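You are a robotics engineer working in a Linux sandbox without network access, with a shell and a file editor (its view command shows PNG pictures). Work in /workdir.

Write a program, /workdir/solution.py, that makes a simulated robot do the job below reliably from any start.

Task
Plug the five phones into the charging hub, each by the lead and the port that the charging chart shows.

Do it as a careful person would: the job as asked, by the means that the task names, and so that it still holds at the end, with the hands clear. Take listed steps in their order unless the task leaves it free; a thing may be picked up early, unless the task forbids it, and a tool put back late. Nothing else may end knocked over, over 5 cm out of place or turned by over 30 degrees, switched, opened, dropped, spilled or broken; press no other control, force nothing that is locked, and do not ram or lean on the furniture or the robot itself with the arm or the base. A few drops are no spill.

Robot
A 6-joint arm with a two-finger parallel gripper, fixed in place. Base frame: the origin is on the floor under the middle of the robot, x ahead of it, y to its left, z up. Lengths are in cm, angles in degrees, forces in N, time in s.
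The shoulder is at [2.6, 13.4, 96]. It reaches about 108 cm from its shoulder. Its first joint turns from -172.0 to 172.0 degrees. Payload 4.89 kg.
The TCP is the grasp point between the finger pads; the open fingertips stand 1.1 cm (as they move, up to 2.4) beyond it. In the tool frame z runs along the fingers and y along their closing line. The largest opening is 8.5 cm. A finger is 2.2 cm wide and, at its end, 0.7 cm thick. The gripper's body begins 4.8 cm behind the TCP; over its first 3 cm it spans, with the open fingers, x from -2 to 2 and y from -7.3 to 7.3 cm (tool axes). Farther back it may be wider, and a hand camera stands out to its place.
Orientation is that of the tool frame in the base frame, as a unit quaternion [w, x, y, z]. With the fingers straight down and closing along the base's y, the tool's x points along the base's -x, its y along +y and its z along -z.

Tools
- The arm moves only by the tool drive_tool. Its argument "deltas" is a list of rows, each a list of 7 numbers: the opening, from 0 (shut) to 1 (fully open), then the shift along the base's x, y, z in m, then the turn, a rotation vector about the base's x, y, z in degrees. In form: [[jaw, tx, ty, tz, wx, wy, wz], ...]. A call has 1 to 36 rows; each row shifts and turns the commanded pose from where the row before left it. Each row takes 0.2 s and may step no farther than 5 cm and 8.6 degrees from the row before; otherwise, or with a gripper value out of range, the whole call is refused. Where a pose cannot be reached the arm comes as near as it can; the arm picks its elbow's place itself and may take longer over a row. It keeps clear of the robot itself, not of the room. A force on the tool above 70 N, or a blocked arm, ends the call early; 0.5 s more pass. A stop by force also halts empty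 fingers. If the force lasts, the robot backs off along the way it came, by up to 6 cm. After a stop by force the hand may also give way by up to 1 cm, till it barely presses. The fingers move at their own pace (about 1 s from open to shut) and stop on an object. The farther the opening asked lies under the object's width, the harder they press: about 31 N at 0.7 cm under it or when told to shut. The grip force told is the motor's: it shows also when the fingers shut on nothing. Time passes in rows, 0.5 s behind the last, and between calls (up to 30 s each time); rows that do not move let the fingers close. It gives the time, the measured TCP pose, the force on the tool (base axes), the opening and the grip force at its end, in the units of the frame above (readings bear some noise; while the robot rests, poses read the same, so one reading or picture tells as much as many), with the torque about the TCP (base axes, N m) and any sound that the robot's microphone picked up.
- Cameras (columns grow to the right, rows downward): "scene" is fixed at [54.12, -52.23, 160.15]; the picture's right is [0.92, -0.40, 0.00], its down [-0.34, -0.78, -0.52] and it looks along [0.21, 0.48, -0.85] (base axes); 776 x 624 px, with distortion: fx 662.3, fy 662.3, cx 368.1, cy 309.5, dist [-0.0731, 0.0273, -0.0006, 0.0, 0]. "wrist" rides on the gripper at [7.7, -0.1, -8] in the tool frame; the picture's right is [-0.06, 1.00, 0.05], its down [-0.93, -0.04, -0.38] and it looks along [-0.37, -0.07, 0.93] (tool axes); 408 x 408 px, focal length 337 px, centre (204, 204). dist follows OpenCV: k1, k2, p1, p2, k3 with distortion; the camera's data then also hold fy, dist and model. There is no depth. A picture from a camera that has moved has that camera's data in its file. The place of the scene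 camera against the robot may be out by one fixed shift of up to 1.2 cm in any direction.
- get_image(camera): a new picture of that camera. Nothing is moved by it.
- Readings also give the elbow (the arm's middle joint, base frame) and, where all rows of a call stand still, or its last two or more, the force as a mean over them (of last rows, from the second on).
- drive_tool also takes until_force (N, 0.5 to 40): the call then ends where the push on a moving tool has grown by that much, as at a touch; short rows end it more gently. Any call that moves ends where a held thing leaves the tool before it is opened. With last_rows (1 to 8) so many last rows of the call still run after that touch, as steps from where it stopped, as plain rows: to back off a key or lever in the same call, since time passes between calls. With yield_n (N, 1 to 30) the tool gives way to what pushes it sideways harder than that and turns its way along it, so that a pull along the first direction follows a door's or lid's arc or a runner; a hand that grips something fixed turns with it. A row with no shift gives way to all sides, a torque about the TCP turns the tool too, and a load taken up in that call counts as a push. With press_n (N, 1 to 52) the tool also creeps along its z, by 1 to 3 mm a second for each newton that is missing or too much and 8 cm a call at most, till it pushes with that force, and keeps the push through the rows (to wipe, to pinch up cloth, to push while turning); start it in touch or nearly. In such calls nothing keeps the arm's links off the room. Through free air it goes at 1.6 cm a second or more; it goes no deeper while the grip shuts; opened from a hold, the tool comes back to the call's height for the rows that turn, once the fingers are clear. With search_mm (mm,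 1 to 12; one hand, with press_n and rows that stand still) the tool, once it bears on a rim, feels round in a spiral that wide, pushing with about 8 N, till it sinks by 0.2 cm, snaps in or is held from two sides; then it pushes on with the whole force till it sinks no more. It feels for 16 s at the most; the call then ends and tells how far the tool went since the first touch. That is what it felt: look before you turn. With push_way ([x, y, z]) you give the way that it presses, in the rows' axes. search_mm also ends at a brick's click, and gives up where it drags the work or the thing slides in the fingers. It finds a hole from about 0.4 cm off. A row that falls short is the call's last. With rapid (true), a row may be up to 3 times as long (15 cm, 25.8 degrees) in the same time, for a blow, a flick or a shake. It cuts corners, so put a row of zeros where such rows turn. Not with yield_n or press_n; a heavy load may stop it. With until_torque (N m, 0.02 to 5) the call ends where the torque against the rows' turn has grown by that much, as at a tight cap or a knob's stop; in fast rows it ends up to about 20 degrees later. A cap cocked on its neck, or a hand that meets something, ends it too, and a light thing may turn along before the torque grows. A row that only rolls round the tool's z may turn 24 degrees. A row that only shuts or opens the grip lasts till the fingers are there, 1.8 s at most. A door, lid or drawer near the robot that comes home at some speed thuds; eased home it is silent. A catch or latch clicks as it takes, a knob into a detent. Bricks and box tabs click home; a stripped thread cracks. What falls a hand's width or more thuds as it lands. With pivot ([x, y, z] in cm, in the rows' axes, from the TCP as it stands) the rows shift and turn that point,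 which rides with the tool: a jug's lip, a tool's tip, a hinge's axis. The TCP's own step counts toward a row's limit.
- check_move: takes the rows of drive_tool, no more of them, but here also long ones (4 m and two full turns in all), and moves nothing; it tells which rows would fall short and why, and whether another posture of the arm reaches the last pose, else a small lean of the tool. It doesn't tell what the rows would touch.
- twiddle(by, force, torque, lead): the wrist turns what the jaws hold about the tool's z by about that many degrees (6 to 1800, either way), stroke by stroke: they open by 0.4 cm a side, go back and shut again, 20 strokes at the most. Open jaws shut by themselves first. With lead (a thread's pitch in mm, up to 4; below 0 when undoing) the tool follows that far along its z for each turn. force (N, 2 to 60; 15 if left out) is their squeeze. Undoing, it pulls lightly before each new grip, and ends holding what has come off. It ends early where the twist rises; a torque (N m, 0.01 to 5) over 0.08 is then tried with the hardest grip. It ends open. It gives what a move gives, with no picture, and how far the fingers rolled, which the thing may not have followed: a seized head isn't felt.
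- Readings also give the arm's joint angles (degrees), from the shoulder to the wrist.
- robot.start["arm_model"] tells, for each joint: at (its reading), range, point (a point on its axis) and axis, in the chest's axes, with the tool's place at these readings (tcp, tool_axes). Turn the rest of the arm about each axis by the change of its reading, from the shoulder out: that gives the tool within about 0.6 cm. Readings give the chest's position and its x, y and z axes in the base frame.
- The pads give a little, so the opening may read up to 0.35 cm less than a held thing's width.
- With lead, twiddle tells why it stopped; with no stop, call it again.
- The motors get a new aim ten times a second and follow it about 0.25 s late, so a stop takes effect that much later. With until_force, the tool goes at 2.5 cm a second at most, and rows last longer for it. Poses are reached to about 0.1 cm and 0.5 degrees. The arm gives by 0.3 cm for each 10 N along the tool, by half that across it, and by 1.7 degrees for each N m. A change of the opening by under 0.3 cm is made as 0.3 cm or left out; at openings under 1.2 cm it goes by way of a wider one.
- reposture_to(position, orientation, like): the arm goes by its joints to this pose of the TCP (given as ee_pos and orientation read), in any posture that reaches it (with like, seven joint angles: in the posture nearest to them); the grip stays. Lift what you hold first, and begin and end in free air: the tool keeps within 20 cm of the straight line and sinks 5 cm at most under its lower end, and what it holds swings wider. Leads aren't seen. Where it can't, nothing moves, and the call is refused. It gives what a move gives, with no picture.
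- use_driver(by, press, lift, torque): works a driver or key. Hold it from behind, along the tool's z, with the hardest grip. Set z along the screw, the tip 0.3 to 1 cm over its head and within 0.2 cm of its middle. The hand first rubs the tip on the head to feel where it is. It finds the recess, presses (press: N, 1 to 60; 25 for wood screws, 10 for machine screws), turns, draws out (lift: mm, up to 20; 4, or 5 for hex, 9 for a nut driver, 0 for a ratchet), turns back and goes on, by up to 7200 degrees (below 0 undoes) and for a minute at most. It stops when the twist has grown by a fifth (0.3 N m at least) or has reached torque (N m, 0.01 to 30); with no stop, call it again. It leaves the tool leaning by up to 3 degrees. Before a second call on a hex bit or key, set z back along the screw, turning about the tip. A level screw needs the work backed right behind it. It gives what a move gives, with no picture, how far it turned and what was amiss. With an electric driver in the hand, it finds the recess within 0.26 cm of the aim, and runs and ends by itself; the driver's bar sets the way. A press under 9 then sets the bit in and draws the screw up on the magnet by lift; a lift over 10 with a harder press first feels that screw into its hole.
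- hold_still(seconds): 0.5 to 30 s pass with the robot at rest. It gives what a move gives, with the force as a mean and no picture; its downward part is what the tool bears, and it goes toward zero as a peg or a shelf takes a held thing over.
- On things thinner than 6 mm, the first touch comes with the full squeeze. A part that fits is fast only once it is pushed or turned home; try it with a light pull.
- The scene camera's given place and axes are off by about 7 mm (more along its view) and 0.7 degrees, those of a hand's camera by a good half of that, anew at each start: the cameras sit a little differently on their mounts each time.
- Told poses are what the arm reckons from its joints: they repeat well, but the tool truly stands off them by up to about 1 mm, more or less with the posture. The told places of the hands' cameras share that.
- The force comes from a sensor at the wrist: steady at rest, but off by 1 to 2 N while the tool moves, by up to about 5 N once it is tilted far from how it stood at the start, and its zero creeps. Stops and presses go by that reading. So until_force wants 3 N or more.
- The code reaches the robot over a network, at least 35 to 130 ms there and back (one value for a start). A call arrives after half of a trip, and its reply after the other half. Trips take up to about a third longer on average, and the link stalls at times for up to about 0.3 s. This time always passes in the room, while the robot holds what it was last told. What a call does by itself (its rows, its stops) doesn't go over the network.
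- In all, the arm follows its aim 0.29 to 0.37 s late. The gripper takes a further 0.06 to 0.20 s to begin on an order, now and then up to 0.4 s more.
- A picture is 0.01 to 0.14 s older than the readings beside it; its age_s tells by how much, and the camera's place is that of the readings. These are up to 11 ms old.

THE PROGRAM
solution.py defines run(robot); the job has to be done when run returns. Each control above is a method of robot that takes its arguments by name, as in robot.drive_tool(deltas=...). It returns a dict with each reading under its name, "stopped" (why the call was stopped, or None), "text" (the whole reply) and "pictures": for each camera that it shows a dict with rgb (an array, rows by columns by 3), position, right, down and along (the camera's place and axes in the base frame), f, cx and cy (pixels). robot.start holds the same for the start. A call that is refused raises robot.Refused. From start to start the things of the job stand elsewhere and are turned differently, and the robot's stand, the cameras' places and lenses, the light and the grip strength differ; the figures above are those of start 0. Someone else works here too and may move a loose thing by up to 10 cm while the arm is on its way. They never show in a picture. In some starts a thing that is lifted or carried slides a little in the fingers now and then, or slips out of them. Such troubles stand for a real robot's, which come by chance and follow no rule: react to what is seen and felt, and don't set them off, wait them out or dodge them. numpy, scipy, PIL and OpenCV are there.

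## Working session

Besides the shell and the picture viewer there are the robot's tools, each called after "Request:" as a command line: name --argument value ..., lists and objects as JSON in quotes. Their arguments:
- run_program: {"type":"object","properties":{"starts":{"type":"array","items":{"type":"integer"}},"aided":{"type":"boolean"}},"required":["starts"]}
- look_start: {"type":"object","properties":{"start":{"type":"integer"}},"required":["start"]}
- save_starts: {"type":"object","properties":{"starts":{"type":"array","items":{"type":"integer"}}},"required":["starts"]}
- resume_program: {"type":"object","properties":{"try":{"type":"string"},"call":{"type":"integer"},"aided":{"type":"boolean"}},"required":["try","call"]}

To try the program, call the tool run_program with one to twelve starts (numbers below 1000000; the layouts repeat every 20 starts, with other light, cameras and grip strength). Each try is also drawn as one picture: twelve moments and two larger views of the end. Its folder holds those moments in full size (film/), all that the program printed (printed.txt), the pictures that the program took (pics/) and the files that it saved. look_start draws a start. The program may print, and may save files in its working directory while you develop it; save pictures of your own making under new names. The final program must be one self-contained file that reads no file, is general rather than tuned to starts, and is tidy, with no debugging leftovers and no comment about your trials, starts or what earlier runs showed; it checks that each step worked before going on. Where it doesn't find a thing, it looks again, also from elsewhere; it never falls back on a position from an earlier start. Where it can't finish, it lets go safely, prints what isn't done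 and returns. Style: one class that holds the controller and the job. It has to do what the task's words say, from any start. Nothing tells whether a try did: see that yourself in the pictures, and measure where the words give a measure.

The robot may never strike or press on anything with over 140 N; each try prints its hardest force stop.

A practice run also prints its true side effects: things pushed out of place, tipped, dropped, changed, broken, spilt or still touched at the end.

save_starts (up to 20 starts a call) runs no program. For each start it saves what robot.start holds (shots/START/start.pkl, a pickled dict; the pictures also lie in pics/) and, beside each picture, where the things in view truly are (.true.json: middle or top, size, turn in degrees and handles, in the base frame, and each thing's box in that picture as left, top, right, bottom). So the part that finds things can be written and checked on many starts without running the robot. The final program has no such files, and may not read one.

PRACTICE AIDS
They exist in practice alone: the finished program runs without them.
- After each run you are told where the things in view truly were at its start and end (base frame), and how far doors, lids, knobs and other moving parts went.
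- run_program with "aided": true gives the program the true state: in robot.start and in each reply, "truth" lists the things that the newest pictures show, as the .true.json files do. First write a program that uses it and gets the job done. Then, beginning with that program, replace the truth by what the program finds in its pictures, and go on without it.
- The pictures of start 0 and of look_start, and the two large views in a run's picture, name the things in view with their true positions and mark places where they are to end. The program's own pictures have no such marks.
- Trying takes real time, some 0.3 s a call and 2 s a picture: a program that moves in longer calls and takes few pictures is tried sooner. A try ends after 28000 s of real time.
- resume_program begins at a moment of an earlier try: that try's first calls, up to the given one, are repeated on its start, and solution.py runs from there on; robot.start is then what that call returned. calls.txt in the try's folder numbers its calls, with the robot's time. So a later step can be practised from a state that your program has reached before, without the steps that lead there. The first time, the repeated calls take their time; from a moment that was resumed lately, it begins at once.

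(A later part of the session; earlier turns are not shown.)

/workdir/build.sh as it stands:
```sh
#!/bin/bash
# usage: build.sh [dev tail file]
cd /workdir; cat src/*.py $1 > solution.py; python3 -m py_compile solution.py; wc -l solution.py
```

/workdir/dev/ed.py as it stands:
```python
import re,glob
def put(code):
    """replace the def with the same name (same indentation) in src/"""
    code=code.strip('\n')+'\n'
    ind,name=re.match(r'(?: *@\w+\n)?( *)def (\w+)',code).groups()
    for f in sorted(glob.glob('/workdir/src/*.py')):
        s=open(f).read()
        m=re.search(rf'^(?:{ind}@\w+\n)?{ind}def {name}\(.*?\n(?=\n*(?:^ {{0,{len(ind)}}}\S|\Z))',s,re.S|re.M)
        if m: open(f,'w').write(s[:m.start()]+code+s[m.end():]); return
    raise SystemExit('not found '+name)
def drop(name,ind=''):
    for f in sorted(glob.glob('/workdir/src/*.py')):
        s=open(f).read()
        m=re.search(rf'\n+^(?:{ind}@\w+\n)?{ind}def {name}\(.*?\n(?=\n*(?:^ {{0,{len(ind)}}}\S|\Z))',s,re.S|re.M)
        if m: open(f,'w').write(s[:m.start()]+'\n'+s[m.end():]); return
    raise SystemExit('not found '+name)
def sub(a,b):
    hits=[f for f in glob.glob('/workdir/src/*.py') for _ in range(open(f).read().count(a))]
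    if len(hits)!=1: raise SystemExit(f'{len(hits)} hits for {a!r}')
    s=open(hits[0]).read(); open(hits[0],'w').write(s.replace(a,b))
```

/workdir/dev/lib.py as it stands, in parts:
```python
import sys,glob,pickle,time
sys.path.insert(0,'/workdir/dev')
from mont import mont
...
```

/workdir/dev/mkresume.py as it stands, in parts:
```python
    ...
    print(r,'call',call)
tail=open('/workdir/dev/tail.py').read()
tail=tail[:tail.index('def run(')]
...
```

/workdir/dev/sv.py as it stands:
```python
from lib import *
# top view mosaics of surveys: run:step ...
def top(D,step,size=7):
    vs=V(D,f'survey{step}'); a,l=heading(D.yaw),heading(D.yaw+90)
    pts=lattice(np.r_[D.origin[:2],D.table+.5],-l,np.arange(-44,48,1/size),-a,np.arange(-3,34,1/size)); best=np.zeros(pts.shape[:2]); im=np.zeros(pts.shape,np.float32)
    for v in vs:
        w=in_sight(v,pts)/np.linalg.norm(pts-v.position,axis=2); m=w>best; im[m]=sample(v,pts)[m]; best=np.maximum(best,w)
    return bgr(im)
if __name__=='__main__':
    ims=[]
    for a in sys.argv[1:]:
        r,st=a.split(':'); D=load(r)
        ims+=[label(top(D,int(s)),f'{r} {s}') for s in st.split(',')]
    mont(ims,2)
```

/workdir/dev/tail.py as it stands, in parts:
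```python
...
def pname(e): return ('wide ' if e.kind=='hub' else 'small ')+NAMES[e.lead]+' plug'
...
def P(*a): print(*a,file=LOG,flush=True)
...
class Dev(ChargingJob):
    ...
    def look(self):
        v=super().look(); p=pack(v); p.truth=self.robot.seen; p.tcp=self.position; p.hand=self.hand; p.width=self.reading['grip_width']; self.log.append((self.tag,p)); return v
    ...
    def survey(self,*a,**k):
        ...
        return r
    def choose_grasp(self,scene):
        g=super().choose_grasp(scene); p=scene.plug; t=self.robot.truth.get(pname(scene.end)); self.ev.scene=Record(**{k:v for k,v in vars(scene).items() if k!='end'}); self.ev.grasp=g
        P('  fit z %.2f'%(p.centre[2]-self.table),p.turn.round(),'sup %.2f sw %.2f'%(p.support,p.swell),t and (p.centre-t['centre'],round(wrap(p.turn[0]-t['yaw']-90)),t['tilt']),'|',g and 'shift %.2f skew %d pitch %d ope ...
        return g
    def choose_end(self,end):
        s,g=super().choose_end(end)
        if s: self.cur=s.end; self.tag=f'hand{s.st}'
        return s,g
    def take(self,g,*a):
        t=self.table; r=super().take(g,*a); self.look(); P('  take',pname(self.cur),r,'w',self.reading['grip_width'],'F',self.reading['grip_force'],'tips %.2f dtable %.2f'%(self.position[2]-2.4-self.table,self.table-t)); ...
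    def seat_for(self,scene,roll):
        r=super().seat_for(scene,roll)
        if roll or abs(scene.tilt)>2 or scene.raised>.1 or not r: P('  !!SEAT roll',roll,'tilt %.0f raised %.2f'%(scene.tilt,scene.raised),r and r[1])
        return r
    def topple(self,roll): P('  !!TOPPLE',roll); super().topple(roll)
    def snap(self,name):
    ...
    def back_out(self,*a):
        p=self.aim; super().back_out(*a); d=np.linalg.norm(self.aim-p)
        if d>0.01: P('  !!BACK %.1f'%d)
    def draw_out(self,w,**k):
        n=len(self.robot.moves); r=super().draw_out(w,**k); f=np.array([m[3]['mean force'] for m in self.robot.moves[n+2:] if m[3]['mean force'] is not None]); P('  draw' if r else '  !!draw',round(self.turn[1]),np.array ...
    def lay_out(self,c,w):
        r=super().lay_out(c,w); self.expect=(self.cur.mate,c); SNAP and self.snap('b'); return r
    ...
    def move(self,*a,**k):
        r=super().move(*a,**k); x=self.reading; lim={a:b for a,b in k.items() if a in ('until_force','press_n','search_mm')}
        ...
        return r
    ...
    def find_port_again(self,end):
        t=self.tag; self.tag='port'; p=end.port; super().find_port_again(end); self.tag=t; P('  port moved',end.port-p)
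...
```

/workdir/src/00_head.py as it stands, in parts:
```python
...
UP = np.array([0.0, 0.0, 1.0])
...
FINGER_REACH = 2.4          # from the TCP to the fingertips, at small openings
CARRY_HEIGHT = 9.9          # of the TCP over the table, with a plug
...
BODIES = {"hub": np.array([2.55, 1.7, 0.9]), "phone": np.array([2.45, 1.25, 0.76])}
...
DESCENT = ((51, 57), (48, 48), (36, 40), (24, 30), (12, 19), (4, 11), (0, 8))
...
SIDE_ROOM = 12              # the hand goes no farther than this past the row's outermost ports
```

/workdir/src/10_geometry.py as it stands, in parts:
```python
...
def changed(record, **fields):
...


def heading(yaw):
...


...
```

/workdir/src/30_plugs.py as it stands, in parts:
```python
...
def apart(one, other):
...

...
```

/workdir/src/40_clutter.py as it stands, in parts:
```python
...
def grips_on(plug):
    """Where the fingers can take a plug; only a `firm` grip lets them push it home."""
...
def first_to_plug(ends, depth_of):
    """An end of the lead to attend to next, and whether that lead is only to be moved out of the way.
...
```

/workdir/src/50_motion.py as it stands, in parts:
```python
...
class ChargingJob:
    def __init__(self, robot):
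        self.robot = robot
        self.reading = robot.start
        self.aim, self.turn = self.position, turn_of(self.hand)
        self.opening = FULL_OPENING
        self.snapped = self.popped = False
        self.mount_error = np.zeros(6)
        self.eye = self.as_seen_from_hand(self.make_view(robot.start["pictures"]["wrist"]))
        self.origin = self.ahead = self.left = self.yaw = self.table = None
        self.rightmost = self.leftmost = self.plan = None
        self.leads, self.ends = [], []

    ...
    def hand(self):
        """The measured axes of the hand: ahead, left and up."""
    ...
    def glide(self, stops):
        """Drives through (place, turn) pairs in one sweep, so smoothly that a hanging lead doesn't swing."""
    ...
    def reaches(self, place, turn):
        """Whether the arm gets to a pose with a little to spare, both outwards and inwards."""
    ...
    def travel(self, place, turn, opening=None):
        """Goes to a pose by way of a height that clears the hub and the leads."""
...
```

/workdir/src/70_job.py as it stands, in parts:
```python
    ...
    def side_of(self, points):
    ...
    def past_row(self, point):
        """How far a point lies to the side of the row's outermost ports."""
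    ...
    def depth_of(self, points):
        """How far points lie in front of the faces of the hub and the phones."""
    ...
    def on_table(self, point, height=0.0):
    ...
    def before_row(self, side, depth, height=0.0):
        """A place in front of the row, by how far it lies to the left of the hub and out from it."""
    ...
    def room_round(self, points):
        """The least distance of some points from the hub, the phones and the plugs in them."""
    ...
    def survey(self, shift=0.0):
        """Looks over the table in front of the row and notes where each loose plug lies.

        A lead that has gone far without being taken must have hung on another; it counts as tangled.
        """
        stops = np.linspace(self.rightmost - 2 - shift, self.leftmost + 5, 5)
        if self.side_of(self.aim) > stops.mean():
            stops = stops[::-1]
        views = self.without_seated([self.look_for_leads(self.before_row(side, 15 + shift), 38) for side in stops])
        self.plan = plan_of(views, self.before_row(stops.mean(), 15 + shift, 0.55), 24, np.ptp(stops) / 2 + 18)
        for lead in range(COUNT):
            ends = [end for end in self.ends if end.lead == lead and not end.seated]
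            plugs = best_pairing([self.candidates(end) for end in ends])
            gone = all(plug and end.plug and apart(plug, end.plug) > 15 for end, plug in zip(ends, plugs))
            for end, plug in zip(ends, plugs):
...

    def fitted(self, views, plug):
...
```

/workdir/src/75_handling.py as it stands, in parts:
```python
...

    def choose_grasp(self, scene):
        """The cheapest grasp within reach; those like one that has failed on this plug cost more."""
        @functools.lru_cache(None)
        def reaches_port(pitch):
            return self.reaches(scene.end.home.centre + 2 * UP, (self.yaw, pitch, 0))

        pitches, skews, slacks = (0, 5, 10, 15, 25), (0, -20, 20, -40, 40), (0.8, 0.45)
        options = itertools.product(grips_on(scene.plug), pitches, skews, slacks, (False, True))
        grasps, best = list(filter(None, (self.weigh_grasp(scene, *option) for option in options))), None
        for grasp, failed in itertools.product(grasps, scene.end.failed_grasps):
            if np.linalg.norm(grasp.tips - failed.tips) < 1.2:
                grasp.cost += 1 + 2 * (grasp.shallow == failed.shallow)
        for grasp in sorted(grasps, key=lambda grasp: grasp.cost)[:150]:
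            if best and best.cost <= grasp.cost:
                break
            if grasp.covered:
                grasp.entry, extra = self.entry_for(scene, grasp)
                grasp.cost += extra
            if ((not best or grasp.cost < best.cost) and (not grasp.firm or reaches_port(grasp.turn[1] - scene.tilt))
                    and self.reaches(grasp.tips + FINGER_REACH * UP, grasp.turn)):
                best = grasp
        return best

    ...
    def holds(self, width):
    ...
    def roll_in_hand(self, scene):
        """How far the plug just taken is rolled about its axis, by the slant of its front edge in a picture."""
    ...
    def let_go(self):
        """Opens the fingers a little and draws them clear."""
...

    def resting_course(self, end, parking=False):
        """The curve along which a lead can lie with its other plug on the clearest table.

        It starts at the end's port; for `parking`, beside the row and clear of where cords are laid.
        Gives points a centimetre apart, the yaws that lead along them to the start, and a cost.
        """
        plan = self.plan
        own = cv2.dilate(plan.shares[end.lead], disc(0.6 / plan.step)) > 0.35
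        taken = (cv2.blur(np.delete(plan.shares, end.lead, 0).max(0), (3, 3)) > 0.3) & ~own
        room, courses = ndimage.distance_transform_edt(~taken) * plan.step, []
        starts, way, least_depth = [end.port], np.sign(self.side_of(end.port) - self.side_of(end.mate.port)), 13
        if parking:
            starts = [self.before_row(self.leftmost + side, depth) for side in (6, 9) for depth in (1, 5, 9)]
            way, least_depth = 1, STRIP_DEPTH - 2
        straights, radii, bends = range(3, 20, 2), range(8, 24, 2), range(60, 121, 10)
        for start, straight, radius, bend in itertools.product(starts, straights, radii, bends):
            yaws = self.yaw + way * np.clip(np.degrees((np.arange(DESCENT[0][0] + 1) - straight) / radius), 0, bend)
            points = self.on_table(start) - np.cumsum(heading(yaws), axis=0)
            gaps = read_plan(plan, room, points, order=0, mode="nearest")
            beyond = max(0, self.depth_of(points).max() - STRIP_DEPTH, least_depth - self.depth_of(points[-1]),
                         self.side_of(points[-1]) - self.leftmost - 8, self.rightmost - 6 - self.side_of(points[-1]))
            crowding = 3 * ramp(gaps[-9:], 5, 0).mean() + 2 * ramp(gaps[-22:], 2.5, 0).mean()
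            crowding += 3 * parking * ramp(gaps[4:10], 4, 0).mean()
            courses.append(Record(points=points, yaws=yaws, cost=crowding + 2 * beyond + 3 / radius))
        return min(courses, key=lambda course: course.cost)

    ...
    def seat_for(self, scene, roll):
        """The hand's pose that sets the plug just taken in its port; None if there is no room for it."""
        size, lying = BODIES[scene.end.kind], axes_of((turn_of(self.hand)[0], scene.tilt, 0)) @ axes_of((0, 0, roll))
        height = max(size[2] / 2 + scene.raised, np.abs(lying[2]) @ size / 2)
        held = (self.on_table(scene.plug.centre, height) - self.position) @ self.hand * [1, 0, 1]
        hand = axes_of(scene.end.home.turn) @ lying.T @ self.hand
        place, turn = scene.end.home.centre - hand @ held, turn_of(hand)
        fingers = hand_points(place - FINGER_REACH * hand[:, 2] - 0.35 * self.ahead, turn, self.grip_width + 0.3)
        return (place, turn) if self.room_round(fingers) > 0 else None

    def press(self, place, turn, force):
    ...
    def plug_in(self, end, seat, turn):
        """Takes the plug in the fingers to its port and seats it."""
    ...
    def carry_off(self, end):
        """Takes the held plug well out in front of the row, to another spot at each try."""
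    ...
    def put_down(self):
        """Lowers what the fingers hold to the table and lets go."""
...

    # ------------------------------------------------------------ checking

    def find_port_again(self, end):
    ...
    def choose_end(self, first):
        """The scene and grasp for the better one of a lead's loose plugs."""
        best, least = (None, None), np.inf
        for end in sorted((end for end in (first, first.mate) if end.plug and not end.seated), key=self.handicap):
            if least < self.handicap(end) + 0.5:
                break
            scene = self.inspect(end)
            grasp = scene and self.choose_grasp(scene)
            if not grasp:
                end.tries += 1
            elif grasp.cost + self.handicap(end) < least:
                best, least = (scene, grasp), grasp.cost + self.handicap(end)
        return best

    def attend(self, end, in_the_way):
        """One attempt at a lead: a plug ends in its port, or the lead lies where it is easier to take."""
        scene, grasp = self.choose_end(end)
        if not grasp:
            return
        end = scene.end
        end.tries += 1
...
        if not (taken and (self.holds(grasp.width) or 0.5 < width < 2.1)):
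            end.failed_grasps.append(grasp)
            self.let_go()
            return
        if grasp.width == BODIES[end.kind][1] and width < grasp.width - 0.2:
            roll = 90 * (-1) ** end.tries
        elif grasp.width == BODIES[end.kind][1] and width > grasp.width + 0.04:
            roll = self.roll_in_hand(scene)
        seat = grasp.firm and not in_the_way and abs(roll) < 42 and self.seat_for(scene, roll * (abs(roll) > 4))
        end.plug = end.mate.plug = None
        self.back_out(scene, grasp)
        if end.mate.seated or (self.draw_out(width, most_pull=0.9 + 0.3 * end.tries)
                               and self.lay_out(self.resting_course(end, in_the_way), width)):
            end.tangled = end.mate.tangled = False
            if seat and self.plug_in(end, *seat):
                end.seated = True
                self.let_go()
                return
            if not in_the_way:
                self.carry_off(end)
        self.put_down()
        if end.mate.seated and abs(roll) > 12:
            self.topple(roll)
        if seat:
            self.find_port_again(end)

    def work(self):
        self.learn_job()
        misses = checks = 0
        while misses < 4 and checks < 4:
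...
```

```bash
cd /workdir && cat runs/041_start7023/log.txt | sed 's/array//g' | cut -c1-120; python3 dev/sv.py 041_start7023:2,3,4,5,6,7
```

```text
t 1020.3 origin [71.64  5.71 76.51] yaw 4.66 sides [7, -14, 4, 23, 0, -32, -4, 14, -7, -23]
  11 small black plug side 26.5 depth 23.1 yaw 68  
  fit z 0.65 [74.  2.  0.] sup 0.81 sw -0.03 (([ 0.03,  0.22, -0.13]), 1, 90) | shift -0.20 skew 0 pitch 0 open 2.05 cos
  take small black plug True w 0.8 F 31.2 tips 0.09 dtable 0.03
    down ('h 1.4', 'foot -0.0', 91, -94.0, ([ -0.2,  -0. , -10.8]))
    -1 ('h 1.4', 'foot -0.0', 92, -93.0, ([-0.1,  1.1, -2.7]))
    -0.5 ('h 1.4', 'foot -0.0', 91, -92.0, ([-0.1,  1.1, -2.8]))
    0 ('h 1.4', 'foot -0.0', 91, -90.0, ([-0.1,  1.1, -2.7]))
    0.4 ('h 1.4', 'foot -0.0', 91, -88.0, ([-0.2,  1.1, -2.7]))
    0.8 ('h 1.4', 'foot -0.0', 91, -87.0, ([-0.1,  1. , -2.7]))
    after ('h 1.5', 'foot -0.0', 90, 1.0, ([ -0. ,   1.3, -10.6]))
  21 small black plug side 26.3 depth 26.1 yaw 90  
  fit z 0.58 [91.  2. -2.] sup 0.88 sw 0.02 (([-0.  ,  0.18, -0.17]), 0, 90) | shift -0.20 skew 0 pitch 0 open 2.05 cost
  take small black plug True w 1.4 F 30.1 tips 0.08 dtable 0.00
    down ('h 1.5', 'foot -0.0', 90, -5.0, ([  0.1,   0.1, -10.7]))
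    -1 ('h 1.6', 'foot -0.0', 90, -7.0, ([ 0. , -0.9, -2.6]))
    -0.5 ('h 1.4', 'foot -0.0', 90, -8.0, ([-0.1, -0.9, -2.7]))
    0 ('h 1.2', 'foot -0.0', 90, -9.0, ([-0.1, -0.5, -2.8]))
    0.4 ('h 1.1', 'foot -0.0', 90, -9.0, ([-0.1, -0.2, -2.9]))
    0.8 ('h 1.1', 'foot -0.0', 90, -9.0, ([-0.1,  0.2, -2.9]))
    after ('h 1.5', 'foot -0.0', 90, -10.0, ([  0. ,   0.9, -10.7]))
  31 small black plug side 26.2 depth 23.9 yaw 75  
  fit z 0.76 [80.  1. -2.] sup 0.83 sw -0.04 (([0.05, 0.25, 0.01]), 0, 90) | shift -0.20 skew 0 pitch 0 open 2.05 cost 0
  take small black plug True w 0.8 F 30.4 tips 0.08 dtable 0.01
    down ('h 1.5', 'foot -0.1', 90, 97.0, ([ -0. ,   0.1, -10.7]))
  41 small black plug side 17.4 depth 12.0 yaw 8  
  fit z 0.27 [ 7. -1.  9.] sup 0.68 sw -0.01 (([ 0.2 ,  0.23, -0.47]), -180, 90) | shift -0.20 skew 0 pitch 0 open 2.05 
  take small black plug True w 0.8 F 30.6 tips 0.13 dtable -0.03
    down ('h 1.4', 'foot -0.0', 90, 65.0, ([ -0.1,   0. , -10.8]))
  51 small black plug side 8.5 depth 14.5 yaw -22  
  fit z 0.47 [-24.   1.  -5.] sup 0.57 sw -0.09 (([ 0.21,  0.06, -0.2 ]), -179, 90) | shift -0.20 skew 0 pitch 0 open 2.
  MOVE False 271 [56.91, 12.92, 75.6] [0.5, 0.4, -0.3] None row 3: the force on the tool changed by as much as was asked
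  take small black plug False w 2.08 F 0.2 tips 0.87 dtable 0.00
    down ('h 1.8', 'foot -0.1', 98, 96.0, ([-11.2,  -7.6, -10.6]))
  61 small black plug side 10.7 depth 13.4 yaw 0  
  fit z 0.71 [4. 4. 9.] sup 0.69 sw 0.02 (([ 0.16,  0.12, -0.06]), 178, 98) | shift -0.20 skew 0 pitch 0 open 2.05 cost 
  MOVE False 320 [57.26, 15.23, 75.52] [1.3, 0.3, -0.6] None row 3: the force on the tool changed by as much as was aske
  take small black plug True w 0.0 F 24.5 tips 0.81 dtable 0.00
    down ('h 1.2', 'foot -0.1', 95, 108.0, ([-27.2,  13.4, -11.6]))
#7 t=1396 call=346 black 
  71 small black plug side 9.3 depth 13.1 yaw 22  
  fit z 0.35 [18.  3.  2.] sup 0.73 sw 0.01 (([ 0.18,  0.14, -0.12]), -180, 95) | shift -0.20 skew 0 pitch 0 open 2.05 c
  take small black plug True w 1.32 F 30.5 tips 0.11 dtable 0.01
    held 95.0 [-0.03  0.02 -2.02] 95 to home [-1.57  0.07  0.11]
      7 [-0.57  0.1  -0.01] [0.9, 1.1, -0.1] None w 1.32
      13 [-0.59  0.07 -0.03] [-0.1, 0.4, -0.6] None w 1.32
      7 [-0.58  0.1   0.16] [0.4, 0.7, -0.6] None w 1.32
      13 [-0.59  0.08  0.17] [-0.1, 0.6, -1.4] None w 1.32
      7 [-0.38  0.07 -0.19] [0.0, 0.8, -1.6] None w 1.32
      13 [ 0.03  0.04 -0.17] [0.7, 1.1, -2.4] snap w 1.32
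    after 95.0 [-0.01 -0.07 -2.05] 95 to home [-0.17 -0.04 -0.09]
```

View /workdir/my/m.png

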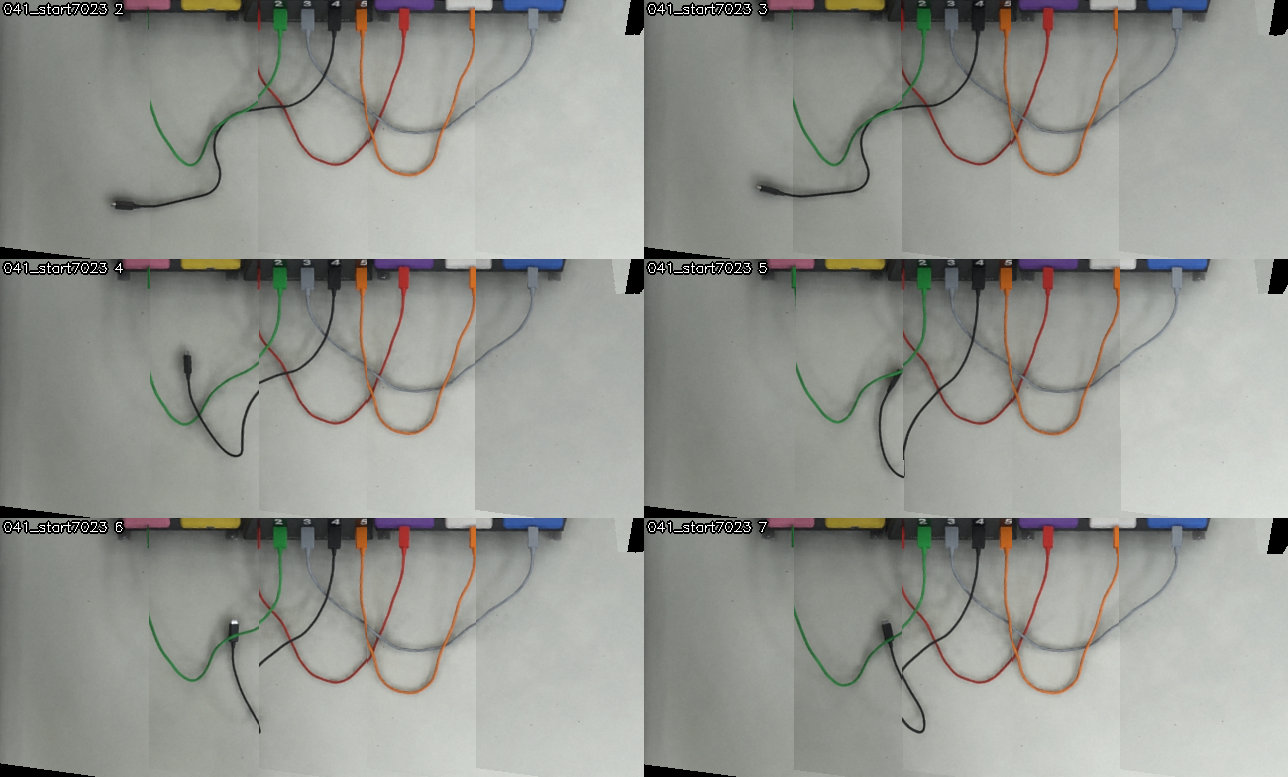

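```bash
cd /workdir && cp -r src src_v40 && cat > /tmp/e.py <<'E'
import sys; sys.path.insert(0,'/workdir/dev')
from ed import *
sub("def resting_course(self, end, parking=False):","def resting_course(self, end, parking=False, way=None):")
sub('''        It starts at the end's port; for `parking`, beside the row and clear of where cords are laid.
''','''        It starts at the end's port and bends to the right (`way` 1) or left, by default towards the other port.
        For `parking` it starts beside the row and keeps clear of where cords are laid.
''')
sub('''        starts, way, least_depth = [end.port], np.sign(self.side_of(end.port) - self.side_of(end.mate.port)), 13
''','''        starts, way, least_depth = [end.port], way or np.sign((end.port - end.mate.port) @ self.left), 13
''')
drop('topple','    ')
sub('''    # ------------------------------------------------------------ checking
''','''    def topple(self, way):
        """Tips over the plug just put down, if it stands on its side, with the side of the shut fingers."""
        over = self.on_table(self.aim, FINGER_REACH + 1.0)
        self.travel(over - 2.7 * way + 3 * UP, self.turn, 0)
        if self.move(over - 2.7 * way, stride=0.3, until_force=4):
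            self.move(over + 0.8 * way, stride=0.2, until_force=4)
        self.let_go()

    def swing_over(self, scene):
        """Takes a rolled plug from the front and lays its cord to the other side of the port that it comes from.

        A cord bent against its set twists its plug; bent the other way it lets the plug lie flat.
        """
        grips = [changed(grip, yaw=grip.yaw + 180, firm=False, cost=4 + grip.cost) for grip in grips_on(scene.plug)]
        grasp, fixed = self.choose_grasp(scene, grips), scene.end.mate
        if not (grasp and self.take(grasp, scene.skim) and self.grip_width > 0.1):
            self.let_go()
            return
        way = np.sign((scene.plug.centre - fixed.port) @ self.left)
        course = self.resting_course(fixed, way=way)
        self.move(self.on_table(self.aim, CARRY_HEIGHT), stride=1.5)
        self.glide([(self.before_row(self.side_of(fixed.port), 30, 22), (self.yaw, 0, 0)),
                    (self.on_table(course.points[-6], CARRY_HEIGHT), (course.yaws[-6], 0, 0))])
        self.put_down()
        self.topple(way * heading(self.turn[0] + 90))

    # ------------------------------------------------------------ checking
''')
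sub("def choose_grasp(self, scene):","def choose_grasp(self, scene, grips):")
sub("itertools.product(grips_on(scene.plug), pitches","itertools.product(grips, pitches")
sub("grasp = scene and self.choose_grasp(scene)","grasp = scene and self.choose_grasp(scene, grips_on(scene.plug))")
sub('''        return (place, turn) if self.room_round(fingers) > 0 else None
''','''        wrist = place + 25 * hand[:, 2]
        return (place, turn) if self.room_round(fingers) > 0 and self.past_row(wrist) < SIDE_ROOM else None
''')
put('''
    def attend(self, end, in_the_way):
        """One attempt at a lead: a plug ends in its port, or the lead lies where it is easier to take."""
        scene, grasp = self.choose_end(end)
        if not grasp:
            return
        end = scene.end
        end.tries += 1
        taken, width, roll = self.take(grasp, scene.skim), self.grip_width, 0
        if not (taken and (self.holds(grasp.width) or 0.5 < width < 2.1)):
            end.failed_grasps.append(grasp)
            self.let_go()
            return
        self.last_taken, end.plug, end.mate.plug = [end, end.mate], None, None
        if grasp.width == BODIES[end.kind][1] and width < grasp.width - 0.2:
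            roll = 90
        elif grasp.width == BODIES[end.kind][1] and width > grasp.width + 0.04:
            roll = self.roll_in_hand(scene)
        pluggable = grasp.firm and not in_the_way and abs(roll) < (42 if end.tries % 2 else 13)
        seat = pluggable and self.seat_for(scene, roll * (abs(roll) > 4))
        if end.mate.seated and abs(roll) > 12 and not seat:
            self.let_go()
            self.swing_over(scene)
            return
        self.back_out(scene, grasp)
        if end.mate.seated or self.draw_out(end, width) and self.lay_out(self.resting_course(end, in_the_way), width):
            end.tangled = end.mate.tangled = False
            if seat and self.plug_in(end, *seat):
                end.seated = True
                self.let_go()
                return
            if not in_the_way:
                self.carry_off(end)
        self.put_down()
        if seat:
            self.find_port_again(end)
''')
put('''
    def draw_out(self, end, width):
        """Lifts the held lead till it hangs free of all others; brings it down again if it snags.

        The plug is tipped nose up early, so that cords lying across its own slide off.
        """
        start, turn, forces, most_pull = self.aim, self.turn, [], 0.9 + 0.3 * end.tries
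        over = self.on_table(start + np.clip(self.depth_of(start) - 6, 0, 5) * self.ahead)
        self.move(self.on_table(start, CARRY_HEIGHT), stride=1.5)
        steep = next((pitch for pitch in (68, 55, 40) if self.reaches(over + 15 * UP, (self.yaw, pitch, 0))), 25)
        self.glide([(over + 15 * UP, (self.yaw, steep, 0))])
        heights = [15, 16.5, 18, 20, 22, 24, 26, 28, 31, 35, 41, 49, DESCENT[0][1] + FINGER_REACH]
        if end.tangled:
            heights[10:] = [height for height in range(38, 90, 3) if self.reaches(over + height * UP, self.turn)]
        for height in heights:
            risen = self.move(over + height * UP, stride=1.5, rest=3)
            forces.append(self.force)
            if not (risen and self.holds(width)) or np.linalg.norm(self.force - np.median(forces, axis=0)) > most_pull:
                self.move(over + 15 * UP, stride=1.5)
                self.move(self.on_table(start, 15), turn)
                return False
        return True
''')
sub('''            gone = all(plug and end.plug and apart(plug, end.plug) > 15 for end, plug in zip(ends, plugs))
            for end, plug in zip(ends, plugs):
                end.plug, end.tangled = plug, end.tangled or gone
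''','''            if ends and all(plug and end.plug and apart(plug, end.plug) > 15 for end, plug in zip(ends, plugs)):
                for end in ends + self.last_taken:
                    end.tangled = True
            for end, plug in zip(ends, plugs):
                end.plug = plug
''')
sub("A lead that has gone far without being taken must have hung on another; it counts as tangled.","A lead that has gone far without being taken counts as tangled with the one last taken.")
sub("self.leads, self.ends = [], []","self.leads, self.ends, self.last_taken = [], [], []")
E
python3 /tmp/e.py
python3 - <<'E'
s=open('/workdir/dev/tail.py').read()
s=s.replace("def choose_grasp(self,scene):\n        g=super().choose_grasp(scene)","def choose_grasp(self,scene,*a):\n        g=super().choose_grasp(scene,*a)")
s=s.replace("def topple(self,roll): P('  !!TOPPLE',roll); super().topple(roll)","def topple(self,way):\n        self.look(); t=self.robot.seen.get(pname(self.cur)); P('  !!SWUNG h',t and np.ptp(t['foot_top_z']).round(1)); super().topple(way)")
s=s.replace("def draw_out(self,w,**k):","def draw_out(self,*a):").replace("super().draw_out(w,**k)","super().draw_out(*a)")
open('/workdir/dev/tail.py','w').write(s)
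E
cat > dev/b2.py <<'E'
def body(j):
    t=j.robot.start['time']; n=sum(e.seated for e in j.ends)
    if t<400:
        for e in j.ends[6:8]: e.tangled=True
    for k in range(5):
        j.survey(); e,p=first_to_plug(j.ends,j.depth_of)
        if not e or t<400 and not p or sum(e.seated for e in j.ends)>n: break
        j.attend(e,p)
E
grep -E '^#|TOPPLE' runs/023_start4012/log.txt runs/026_start4014/log.txt | grep -B1 TOPPLE | cut -c1-80 | head -20
```

```text
runs/023_start4012/log.txt:#12 t=1030 call=836 green
runs/023_start4012/log.txt:  !!TOPPLE 90
runs/023_start4012/log.txt:#13 t=1102 call=891 green
runs/023_start4012/log.txt:  !!TOPPLE -48
runs/023_start4012/log.txt:#14 t=1174 call=948 green
runs/023_start4012/log.txt:  !!TOPPLE -28
runs/023_start4012/log.txt:#15 t=1348 call=1075 green
runs/023_start4012/log.txt:  !!TOPPLE -28
runs/023_start4012/log.txt:#16 t=1514 call=1194 green
runs/023_start4012/log.txt:  !!TOPPLE -24
--
runs/026_start4014/log.txt:#4 t=432 call=340 green 
runs/026_start4014/log.txt:  !!TOPPLE 90
```

```bash
cd /workdir && grep -n "def swing_over\|def topple\|last_taken" src/*.py && python3 dev/mkresume.py dev/b2.py 040_start7023:12 023_start4012:12 026_start4014:4 040_start7003:4 038_start4003:4 && ./build.sh dev/tail_r.py
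```

```text
src/50_motion.py:16:        self.leads, self.ends, self.last_taken = [], [], []
src/70_job.py:84:                for end in ends + self.last_taken:
src/75_handling.py:254:    def topple(self, way):
src/75_handling.py:262:    def swing_over(self, scene):
src/75_handling.py:385:        self.last_taken, end.plug, end.mate.plug = [end, end.mate], None, None
040_start7023 call 800
023_start4012 call 836
026_start4014 call 340
040_start7003 call 285
038_start4003 call 289
1648 solution.py
```

Request:
resume_program --try "040_start7023" --call 800 --aided true

```text
start 7023: the program ran to its end; ended at 1189 s after 140 calls; force stops 0; side effects: none; picture: runs/042_start7023/film.png
truly, at the start (base frame, cm): red lead middle [47.6, 1.3, 72.5]; wide red plug middle [60.3, 6.0, 72.8], turned -101.0 degrees; small red plug middle [59.7, -0.5, 72.7], turned -80.0 degrees; green lead middle [52.1, 19.8, 72.7]; wide green plug middle [66.7, 18.4, 72.8], turned -124.0 degrees; small green plug middle [60.6, 11.6, 72.7], turned -108.0 degrees; grey lead middle [56.5, -17.6, 72.7]; wide grey plug middle [69.4, -20.4, 72.8], turned -111.0 degrees; small grey plug middle [66.4, -25.9, 72.7], turned -117.0 degrees; black lead middle [57.8, -14.4, 72.7]; wide black plug middle [69.0, -7.0, 72.8], turned -69.0 degrees; small black plug middle [70.7, -13.4, 72.7], turned -72.0 degrees; orange lead middle [52.9, 23.9, 72.6]; wide orange plug middle [62.4, 32.1, 72.8], turned -24.0 degrees; small orange plug middle [63.0, 25.4, 72.7], turned -113.0 degrees; yellow phone middle [78.3, 20.2, 76.8], turned -85.0 degrees
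truly, at the end (base frame, cm): red lead middle [59.2, 1.3, 73.8]; wide red plug middle [69.8, 12.6, 76.5], turned -85.0 degrees; small red plug middle [71.3, -8.3, 76.8], turned -86.0 degrees; green lead middle [58.0, 19.2, 75.8]; wide green plug middle [70.1, 9.1, 76.5], turned -86.0 degrees; small green plug middle [68.4, 28.5, 76.8], turned 95.0 degrees; grey lead middle [62.2, -11.1, 74.2]; wide grey plug middle [70.3, 5.6, 76.5], turned -85.0 degrees; small grey plug middle [72.8, -26.4, 76.8], turned -86.0 degrees; black lead middle [58.4, 9.0, 75.6]; wide black plug middle [70.6, 2.1, 76.5], turned -86.0 degrees; small black plug middle [69.1, 19.5, 76.8], turned -85.0 degrees; orange lead middle [59.4, -9.8, 74.2]; wide orange plug middle [70.9, -1.4, 76.5], turned -84.0 degrees; small orange plug middle [72.0, -17.3, 76.8], turned -86.0 degrees; blue phone middle [82.0, -25.6, 76.8], turned -85.0 degrees
```

Request:
resume_program --try "040_start7003" --call 285 --aided true

```text
start 7003: the program ran to its end; ended at 601 s after 205 calls; force stops 0; side effects: none; picture: runs/043_start7003/film.png
truly, at the start (base frame, cm): red lead middle [47.6, 1.3, 72.5]; wide red plug middle [60.3, 6.0, 72.8], turned -101.0 degrees; small red plug middle [59.7, -0.5, 72.7], turned -80.0 degrees; green lead middle [52.1, 19.8, 72.7]; wide green plug middle [66.7, 18.4, 72.8], turned -124.0 degrees; small green plug middle [60.6, 11.6, 72.7], turned -108.0 degrees; grey lead middle [56.5, -17.6, 72.7]; wide grey plug middle [69.4, -20.4, 72.8], turned -111.0 degrees; small grey plug middle [66.5, -25.9, 72.7], turned -117.0 degrees; black lead middle [57.8, -14.4, 72.7]; wide black plug middle [69.0, -7.0, 72.8], turned -69.0 degrees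; small black plug middle [70.7, -13.4, 72.7], turned -72.0 degrees; orange lead middle [52.8, 24.0, 72.6]; wide orange plug middle [62.3, 32.2, 72.8], turned -24.0 degrees; small orange plug middle [63.0, 25.4, 72.7], turned -113.0 degrees
truly, at the end (base frame, cm): red lead middle [59.1, 1.2, 74.1]; wide red plug middle [69.8, 12.6, 76.5], turned -85.0 degrees; small red plug middle [71.3, -8.3, 76.8], turned -85.0 degrees; green lead middle [52.1, 19.8, 72.7]; wide green plug middle [66.7, 18.4, 72.8], turned -124.0 degrees; small green plug middle [60.6, 11.6, 72.7], turned -108.0 degrees; grey lead middle [56.8, -8.8, 73.7]; wide grey plug middle [70.3, 5.6, 76.5], turned -85.0 degrees; small grey plug middle [56.4, -29.5, 72.7], turned 179.0 degrees; black lead middle [45.8, 18.7, 73.7]; small black plug middle [53.8, 32.8, 73.3], turned -62.0 degrees; orange lead middle [52.8, 24.0, 72.6]; wide orange plug middle [62.4, 32.2, 72.8], turned -24.0 degrees; small orange plug middle [63.0, 25.4, 72.7], turned -113.0 degrees; blue phone middle [82.0, -25.6, 76.8], turned -85.0 degrees; white phone middle [81.3, -16.6, 76.8], turned -85.0 degrees
```

```bash
cd /workdir && cat runs/042_start7023/log.txt runs/043_start7003/log.txt | grep -v '^  fit' | sed 's/array//g' | cut -c1-170; python3 dev/sv.py 042_start7023:2,3 043_start7003:2,3
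```

```text
t 1020.3 origin [71.64  5.71 76.51] yaw 4.66 sides [7, -14, 4, 23, 0, -32, -4, 14, -7, -23]
#1 t=1030 call=15 black 
  11 small black plug side 26.5 depth 23.1 yaw 68  
  take small black plug True w 0.8 F 31.0 tips 0.11 dtable 0.02
  take small black plug True w 0.8 F 30.6 tips 0.09 dtable 0.01
  !!SWUNG h 0.8
  NOT SEATED
#2 t=1125 call=86 black 
  21 small black plug side -33.1 depth 22.8 yaw -105  
  take small black plug True w 1.32 F 30.5 tips 0.12 dtable -0.01
    held -86.0 [ 0.06  0.02 -2.09] 90 to home [-1.67 -0.02  0.01]
      7 [-0.37  0.   -0.01] [-0.4, 0.1, -0.1] None w 1.32
      13 [-0.    0.    0.01] [0.0, 0.5, -0.8] snap w 1.32
    after -85.0 [ 0.08 -0.05 -2.14] 90 to home [-0.17 -0.04  0.01]
t 349.8 origin [71.67  5.75 76.58] yaw 4.63 sides [7, -14, 4, 23, 0, -32, -4, 14, -7, -23]
  SURVEY? 1 small black plug (([ 47.06, -16.32,  72.9 ]), np.float64(0.73)) ([41.9, -29.0, 73.1], 92, [72.3, 73.9])
#1 t=360 call=15 black PARK
  11 wide black plug side -35.5 depth 22.1 yaw -82  
  take wide black plug True w 1.68 F 36.1 tips 0.05 dtable 0.02
  !!draw 0 [0.2 0.2 0.2 0.2 0.4 0.2 0.1 0.2 0.1 0.3 0.1 0.3 0.3 0.2 0.1 0.2 0.4 0.5 0.4 1.6] False
  NOT SEATED
  SURVEY? 2 wide black plug (([71.81, -1.32, 72.92]), np.float64(0.66)) ([51.6, -31.9, 73.3], 89, [72.3, 74.3])
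  moved small grey plug 20.1 88
#2 t=470 call=104 black PARK
  21 small black plug side -29.1 depth 22.1 yaw 158  
  take small black plug True w 1.32 F 35.9 tips 0.11 dtable -0.01
  MOVE True 176 [57.06, -24.79, 143.24] [3.7, 0.9, -1.9] thud 
  draw 68 [0.  0.2 0.2 0.2 0.3 0.1 0.1 0.1 0.3 0.2 0.3 0.3 0.3 0.2 0.2 0.4 0.3 0.3 0.4 0.1 0.4 0.3 0.2 0.3 0.2 0.2 0.3] False
  NOT SEATED
  moved small grey plug 9.1 90
  laid cost 0.2 bend 90 side -11 depth 26 off [ 6.9 -0.6  0.7] yaw 154 90 h 1.6
```

View /workdir/my/m.png

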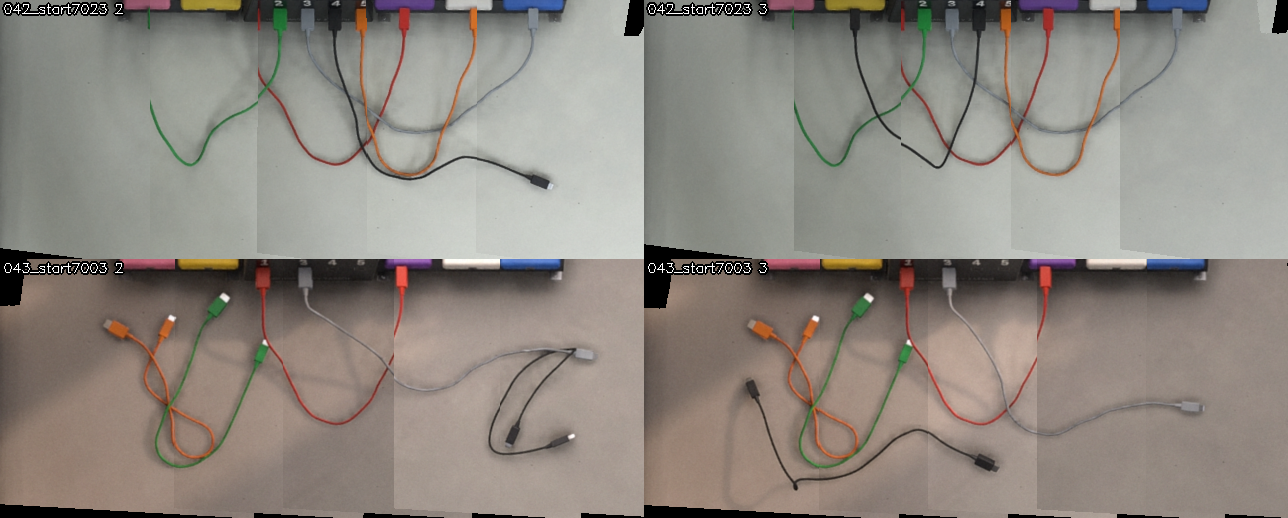

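Request:
resume_program --try "023_start4012" --call 836 --aided true

```text
start 4012: the program ran to its end; ended at 1540 s after 367 calls; force stops 0; side effects: charge lead green c was dropped, not set down; picture: runs/044_start4012/film.png
truly, at the start (base frame, cm): red lead middle [62.2, 11.8, 73.3]; wide red plug middle [74.7, 9.2, 73.3], turned -153.0 degrees; small red plug middle [72.0, 7.5, 73.3], turned -89.0 degrees; green lead middle [61.4, 19.9, 73.2]; wide green plug middle [75.3, 26.7, 73.3], turned -77.0 degrees; small green plug middle [71.7, 18.5, 73.3], turned -75.0 degrees; grey lead middle [74.1, -16.4, 73.1]; wide grey plug middle [85.6, -20.4, 73.3], turned -149.0 degrees; small grey plug middle [84.4, -24.0, 73.3], turned -105.0 degrees; black lead middle [73.8, -5.4, 73.1]; wide black plug middle [84.6, -7.3, 73.3], turned -145.0 degrees; small black plug middle [85.9, -12.2, 73.3], turned -110.0 degrees; orange lead middle [65.8, 34.2, 73.1]; wide orange plug middle [76.5, 36.5, 73.3], turned -102.0 degrees; small orange plug middle [79.8, 34.2, 73.3], turned -73.0 degrees
truly, at the end (base frame, cm): red lead middle [73.8, 6.4, 74.4]; small red plug middle [86.4, -1.8, 77.0], turned -83.0 degrees; green lead middle [72.1, 2.1, 74.3]; small green plug middle [61.3, -16.2, 73.8], turned -35.0 degrees; grey lead middle [77.4, -4.3, 75.3]; small grey plug middle [88.4, -18.4, 77.1], turned -84.0 degrees; black lead middle [72.5, 23.9, 74.3]; orange lead middle [74.6, -4.9, 74.7]; wide orange plug middle [84.9, 5.7, 77.1], turned -82.0 degrees; small orange plug middle [87.4, -10.1, 77.0], turned -83.0 degrees; boxed phone middle [80.6, -41.5, 73.7], turned 54.0 degrees; charger middle [69.2, -47.3, 73.7], turned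 -93.0 degrees; blue phone middle [97.0, -17.4, 77.1], turned -83.0 degrees; white phone middle [96.0, -9.1, 77.1], turned -83.0 degrees; purple phone middle [95.0, -0.7, 77.1], turned -83.0 degrees; blue mailer left inner wall middle [76.6, -51.1, 73.0], turned to -0.0 degrees (shut 90.0, open 0.0)
truly, parts that move: blue mailer left inner wall turns from 90 (shut) to 0 (open) degrees: -0 at the start, -0 to -0 on the way, -0 at the end
```

Request:
resume_program --try "026_start4014" --call 340 --aided true

```text
start 4014: the program ran to its end; ended at 629 s after 155 calls; force stops 1, the hardest at 70 N; side effects: charge lead green a was dropped, not set down; picture: runs/045_start4014/film.png
truly, at the start (base frame, cm): red lead middle [54.1, -6.6, 72.9]; wide red plug middle [66.7, -10.5, 73.0], turned -140.0 degrees; small red plug middle [60.2, -19.1, 73.0], turned -110.0 degrees; green lead middle [61.7, 1.5, 72.8]; wide green plug middle [75.7, -0.3, 73.0], turned -126.0 degrees; small green plug middle [70.0, 0.4, 73.0], turned -48.0 degrees; grey lead middle [45.3, -28.5, 72.7]; wide grey plug middle [55.8, -23.7, 73.0], turned -129.0 degrees; small grey plug middle [58.8, -35.0, 73.0], turned -99.0 degrees; black lead middle [60.5, -34.2, 72.8]; wide black plug middle [71.6, -27.0, 73.0], turned -71.0 degrees; small black plug middle [73.6, -33.2, 73.0], turned -71.0 degrees; orange lead middle [50.2, 2.6, 72.9]; wide orange plug middle [62.4, 11.0, 73.0], turned -50.0 degrees; small orange plug middle [61.9, 1.9, 73.0], turned -76.0 degrees; charger middle [55.0, -64.3, 73.3], turned -104.0 degrees
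truly, at the end (base frame, cm): red lead middle [54.0, -6.7, 72.8]; wide red plug middle [66.7, -10.7, 73.0], turned -135.0 degrees; small red plug middle [60.2, -19.1, 73.0], turned -111.0 degrees; green lead middle [55.9, 16.6, 72.6]; wide green plug middle [42.2, 21.3, 61.2], turned 137.0 degrees; small green plug middle [77.3, 11.2, 77.1], turned 87.0 degrees; grey lead middle [52.2, -30.4, 72.8]; wide grey plug middle [56.1, -23.1, 73.0], turned -124.0 degrees; small grey plug middle [69.7, -33.0, 73.0], turned -94.0 degrees; black lead middle [65.7, -3.3, 75.1]; wide black plug middle [76.4, -15.4, 76.7], turned -93.0 degrees; small black plug middle [64.7, 14.6, 74.3], turned 163.0 degrees; orange lead middle [52.8, -1.2, 73.0]; wide orange plug middle [64.0, 17.3, 73.1], turned -41.0 degrees; small orange plug middle [50.8, -22.9, 73.1], turned 169.0 degrees; pink phone middle [86.7, 10.7, 77.1], turned -93.0 degrees
```

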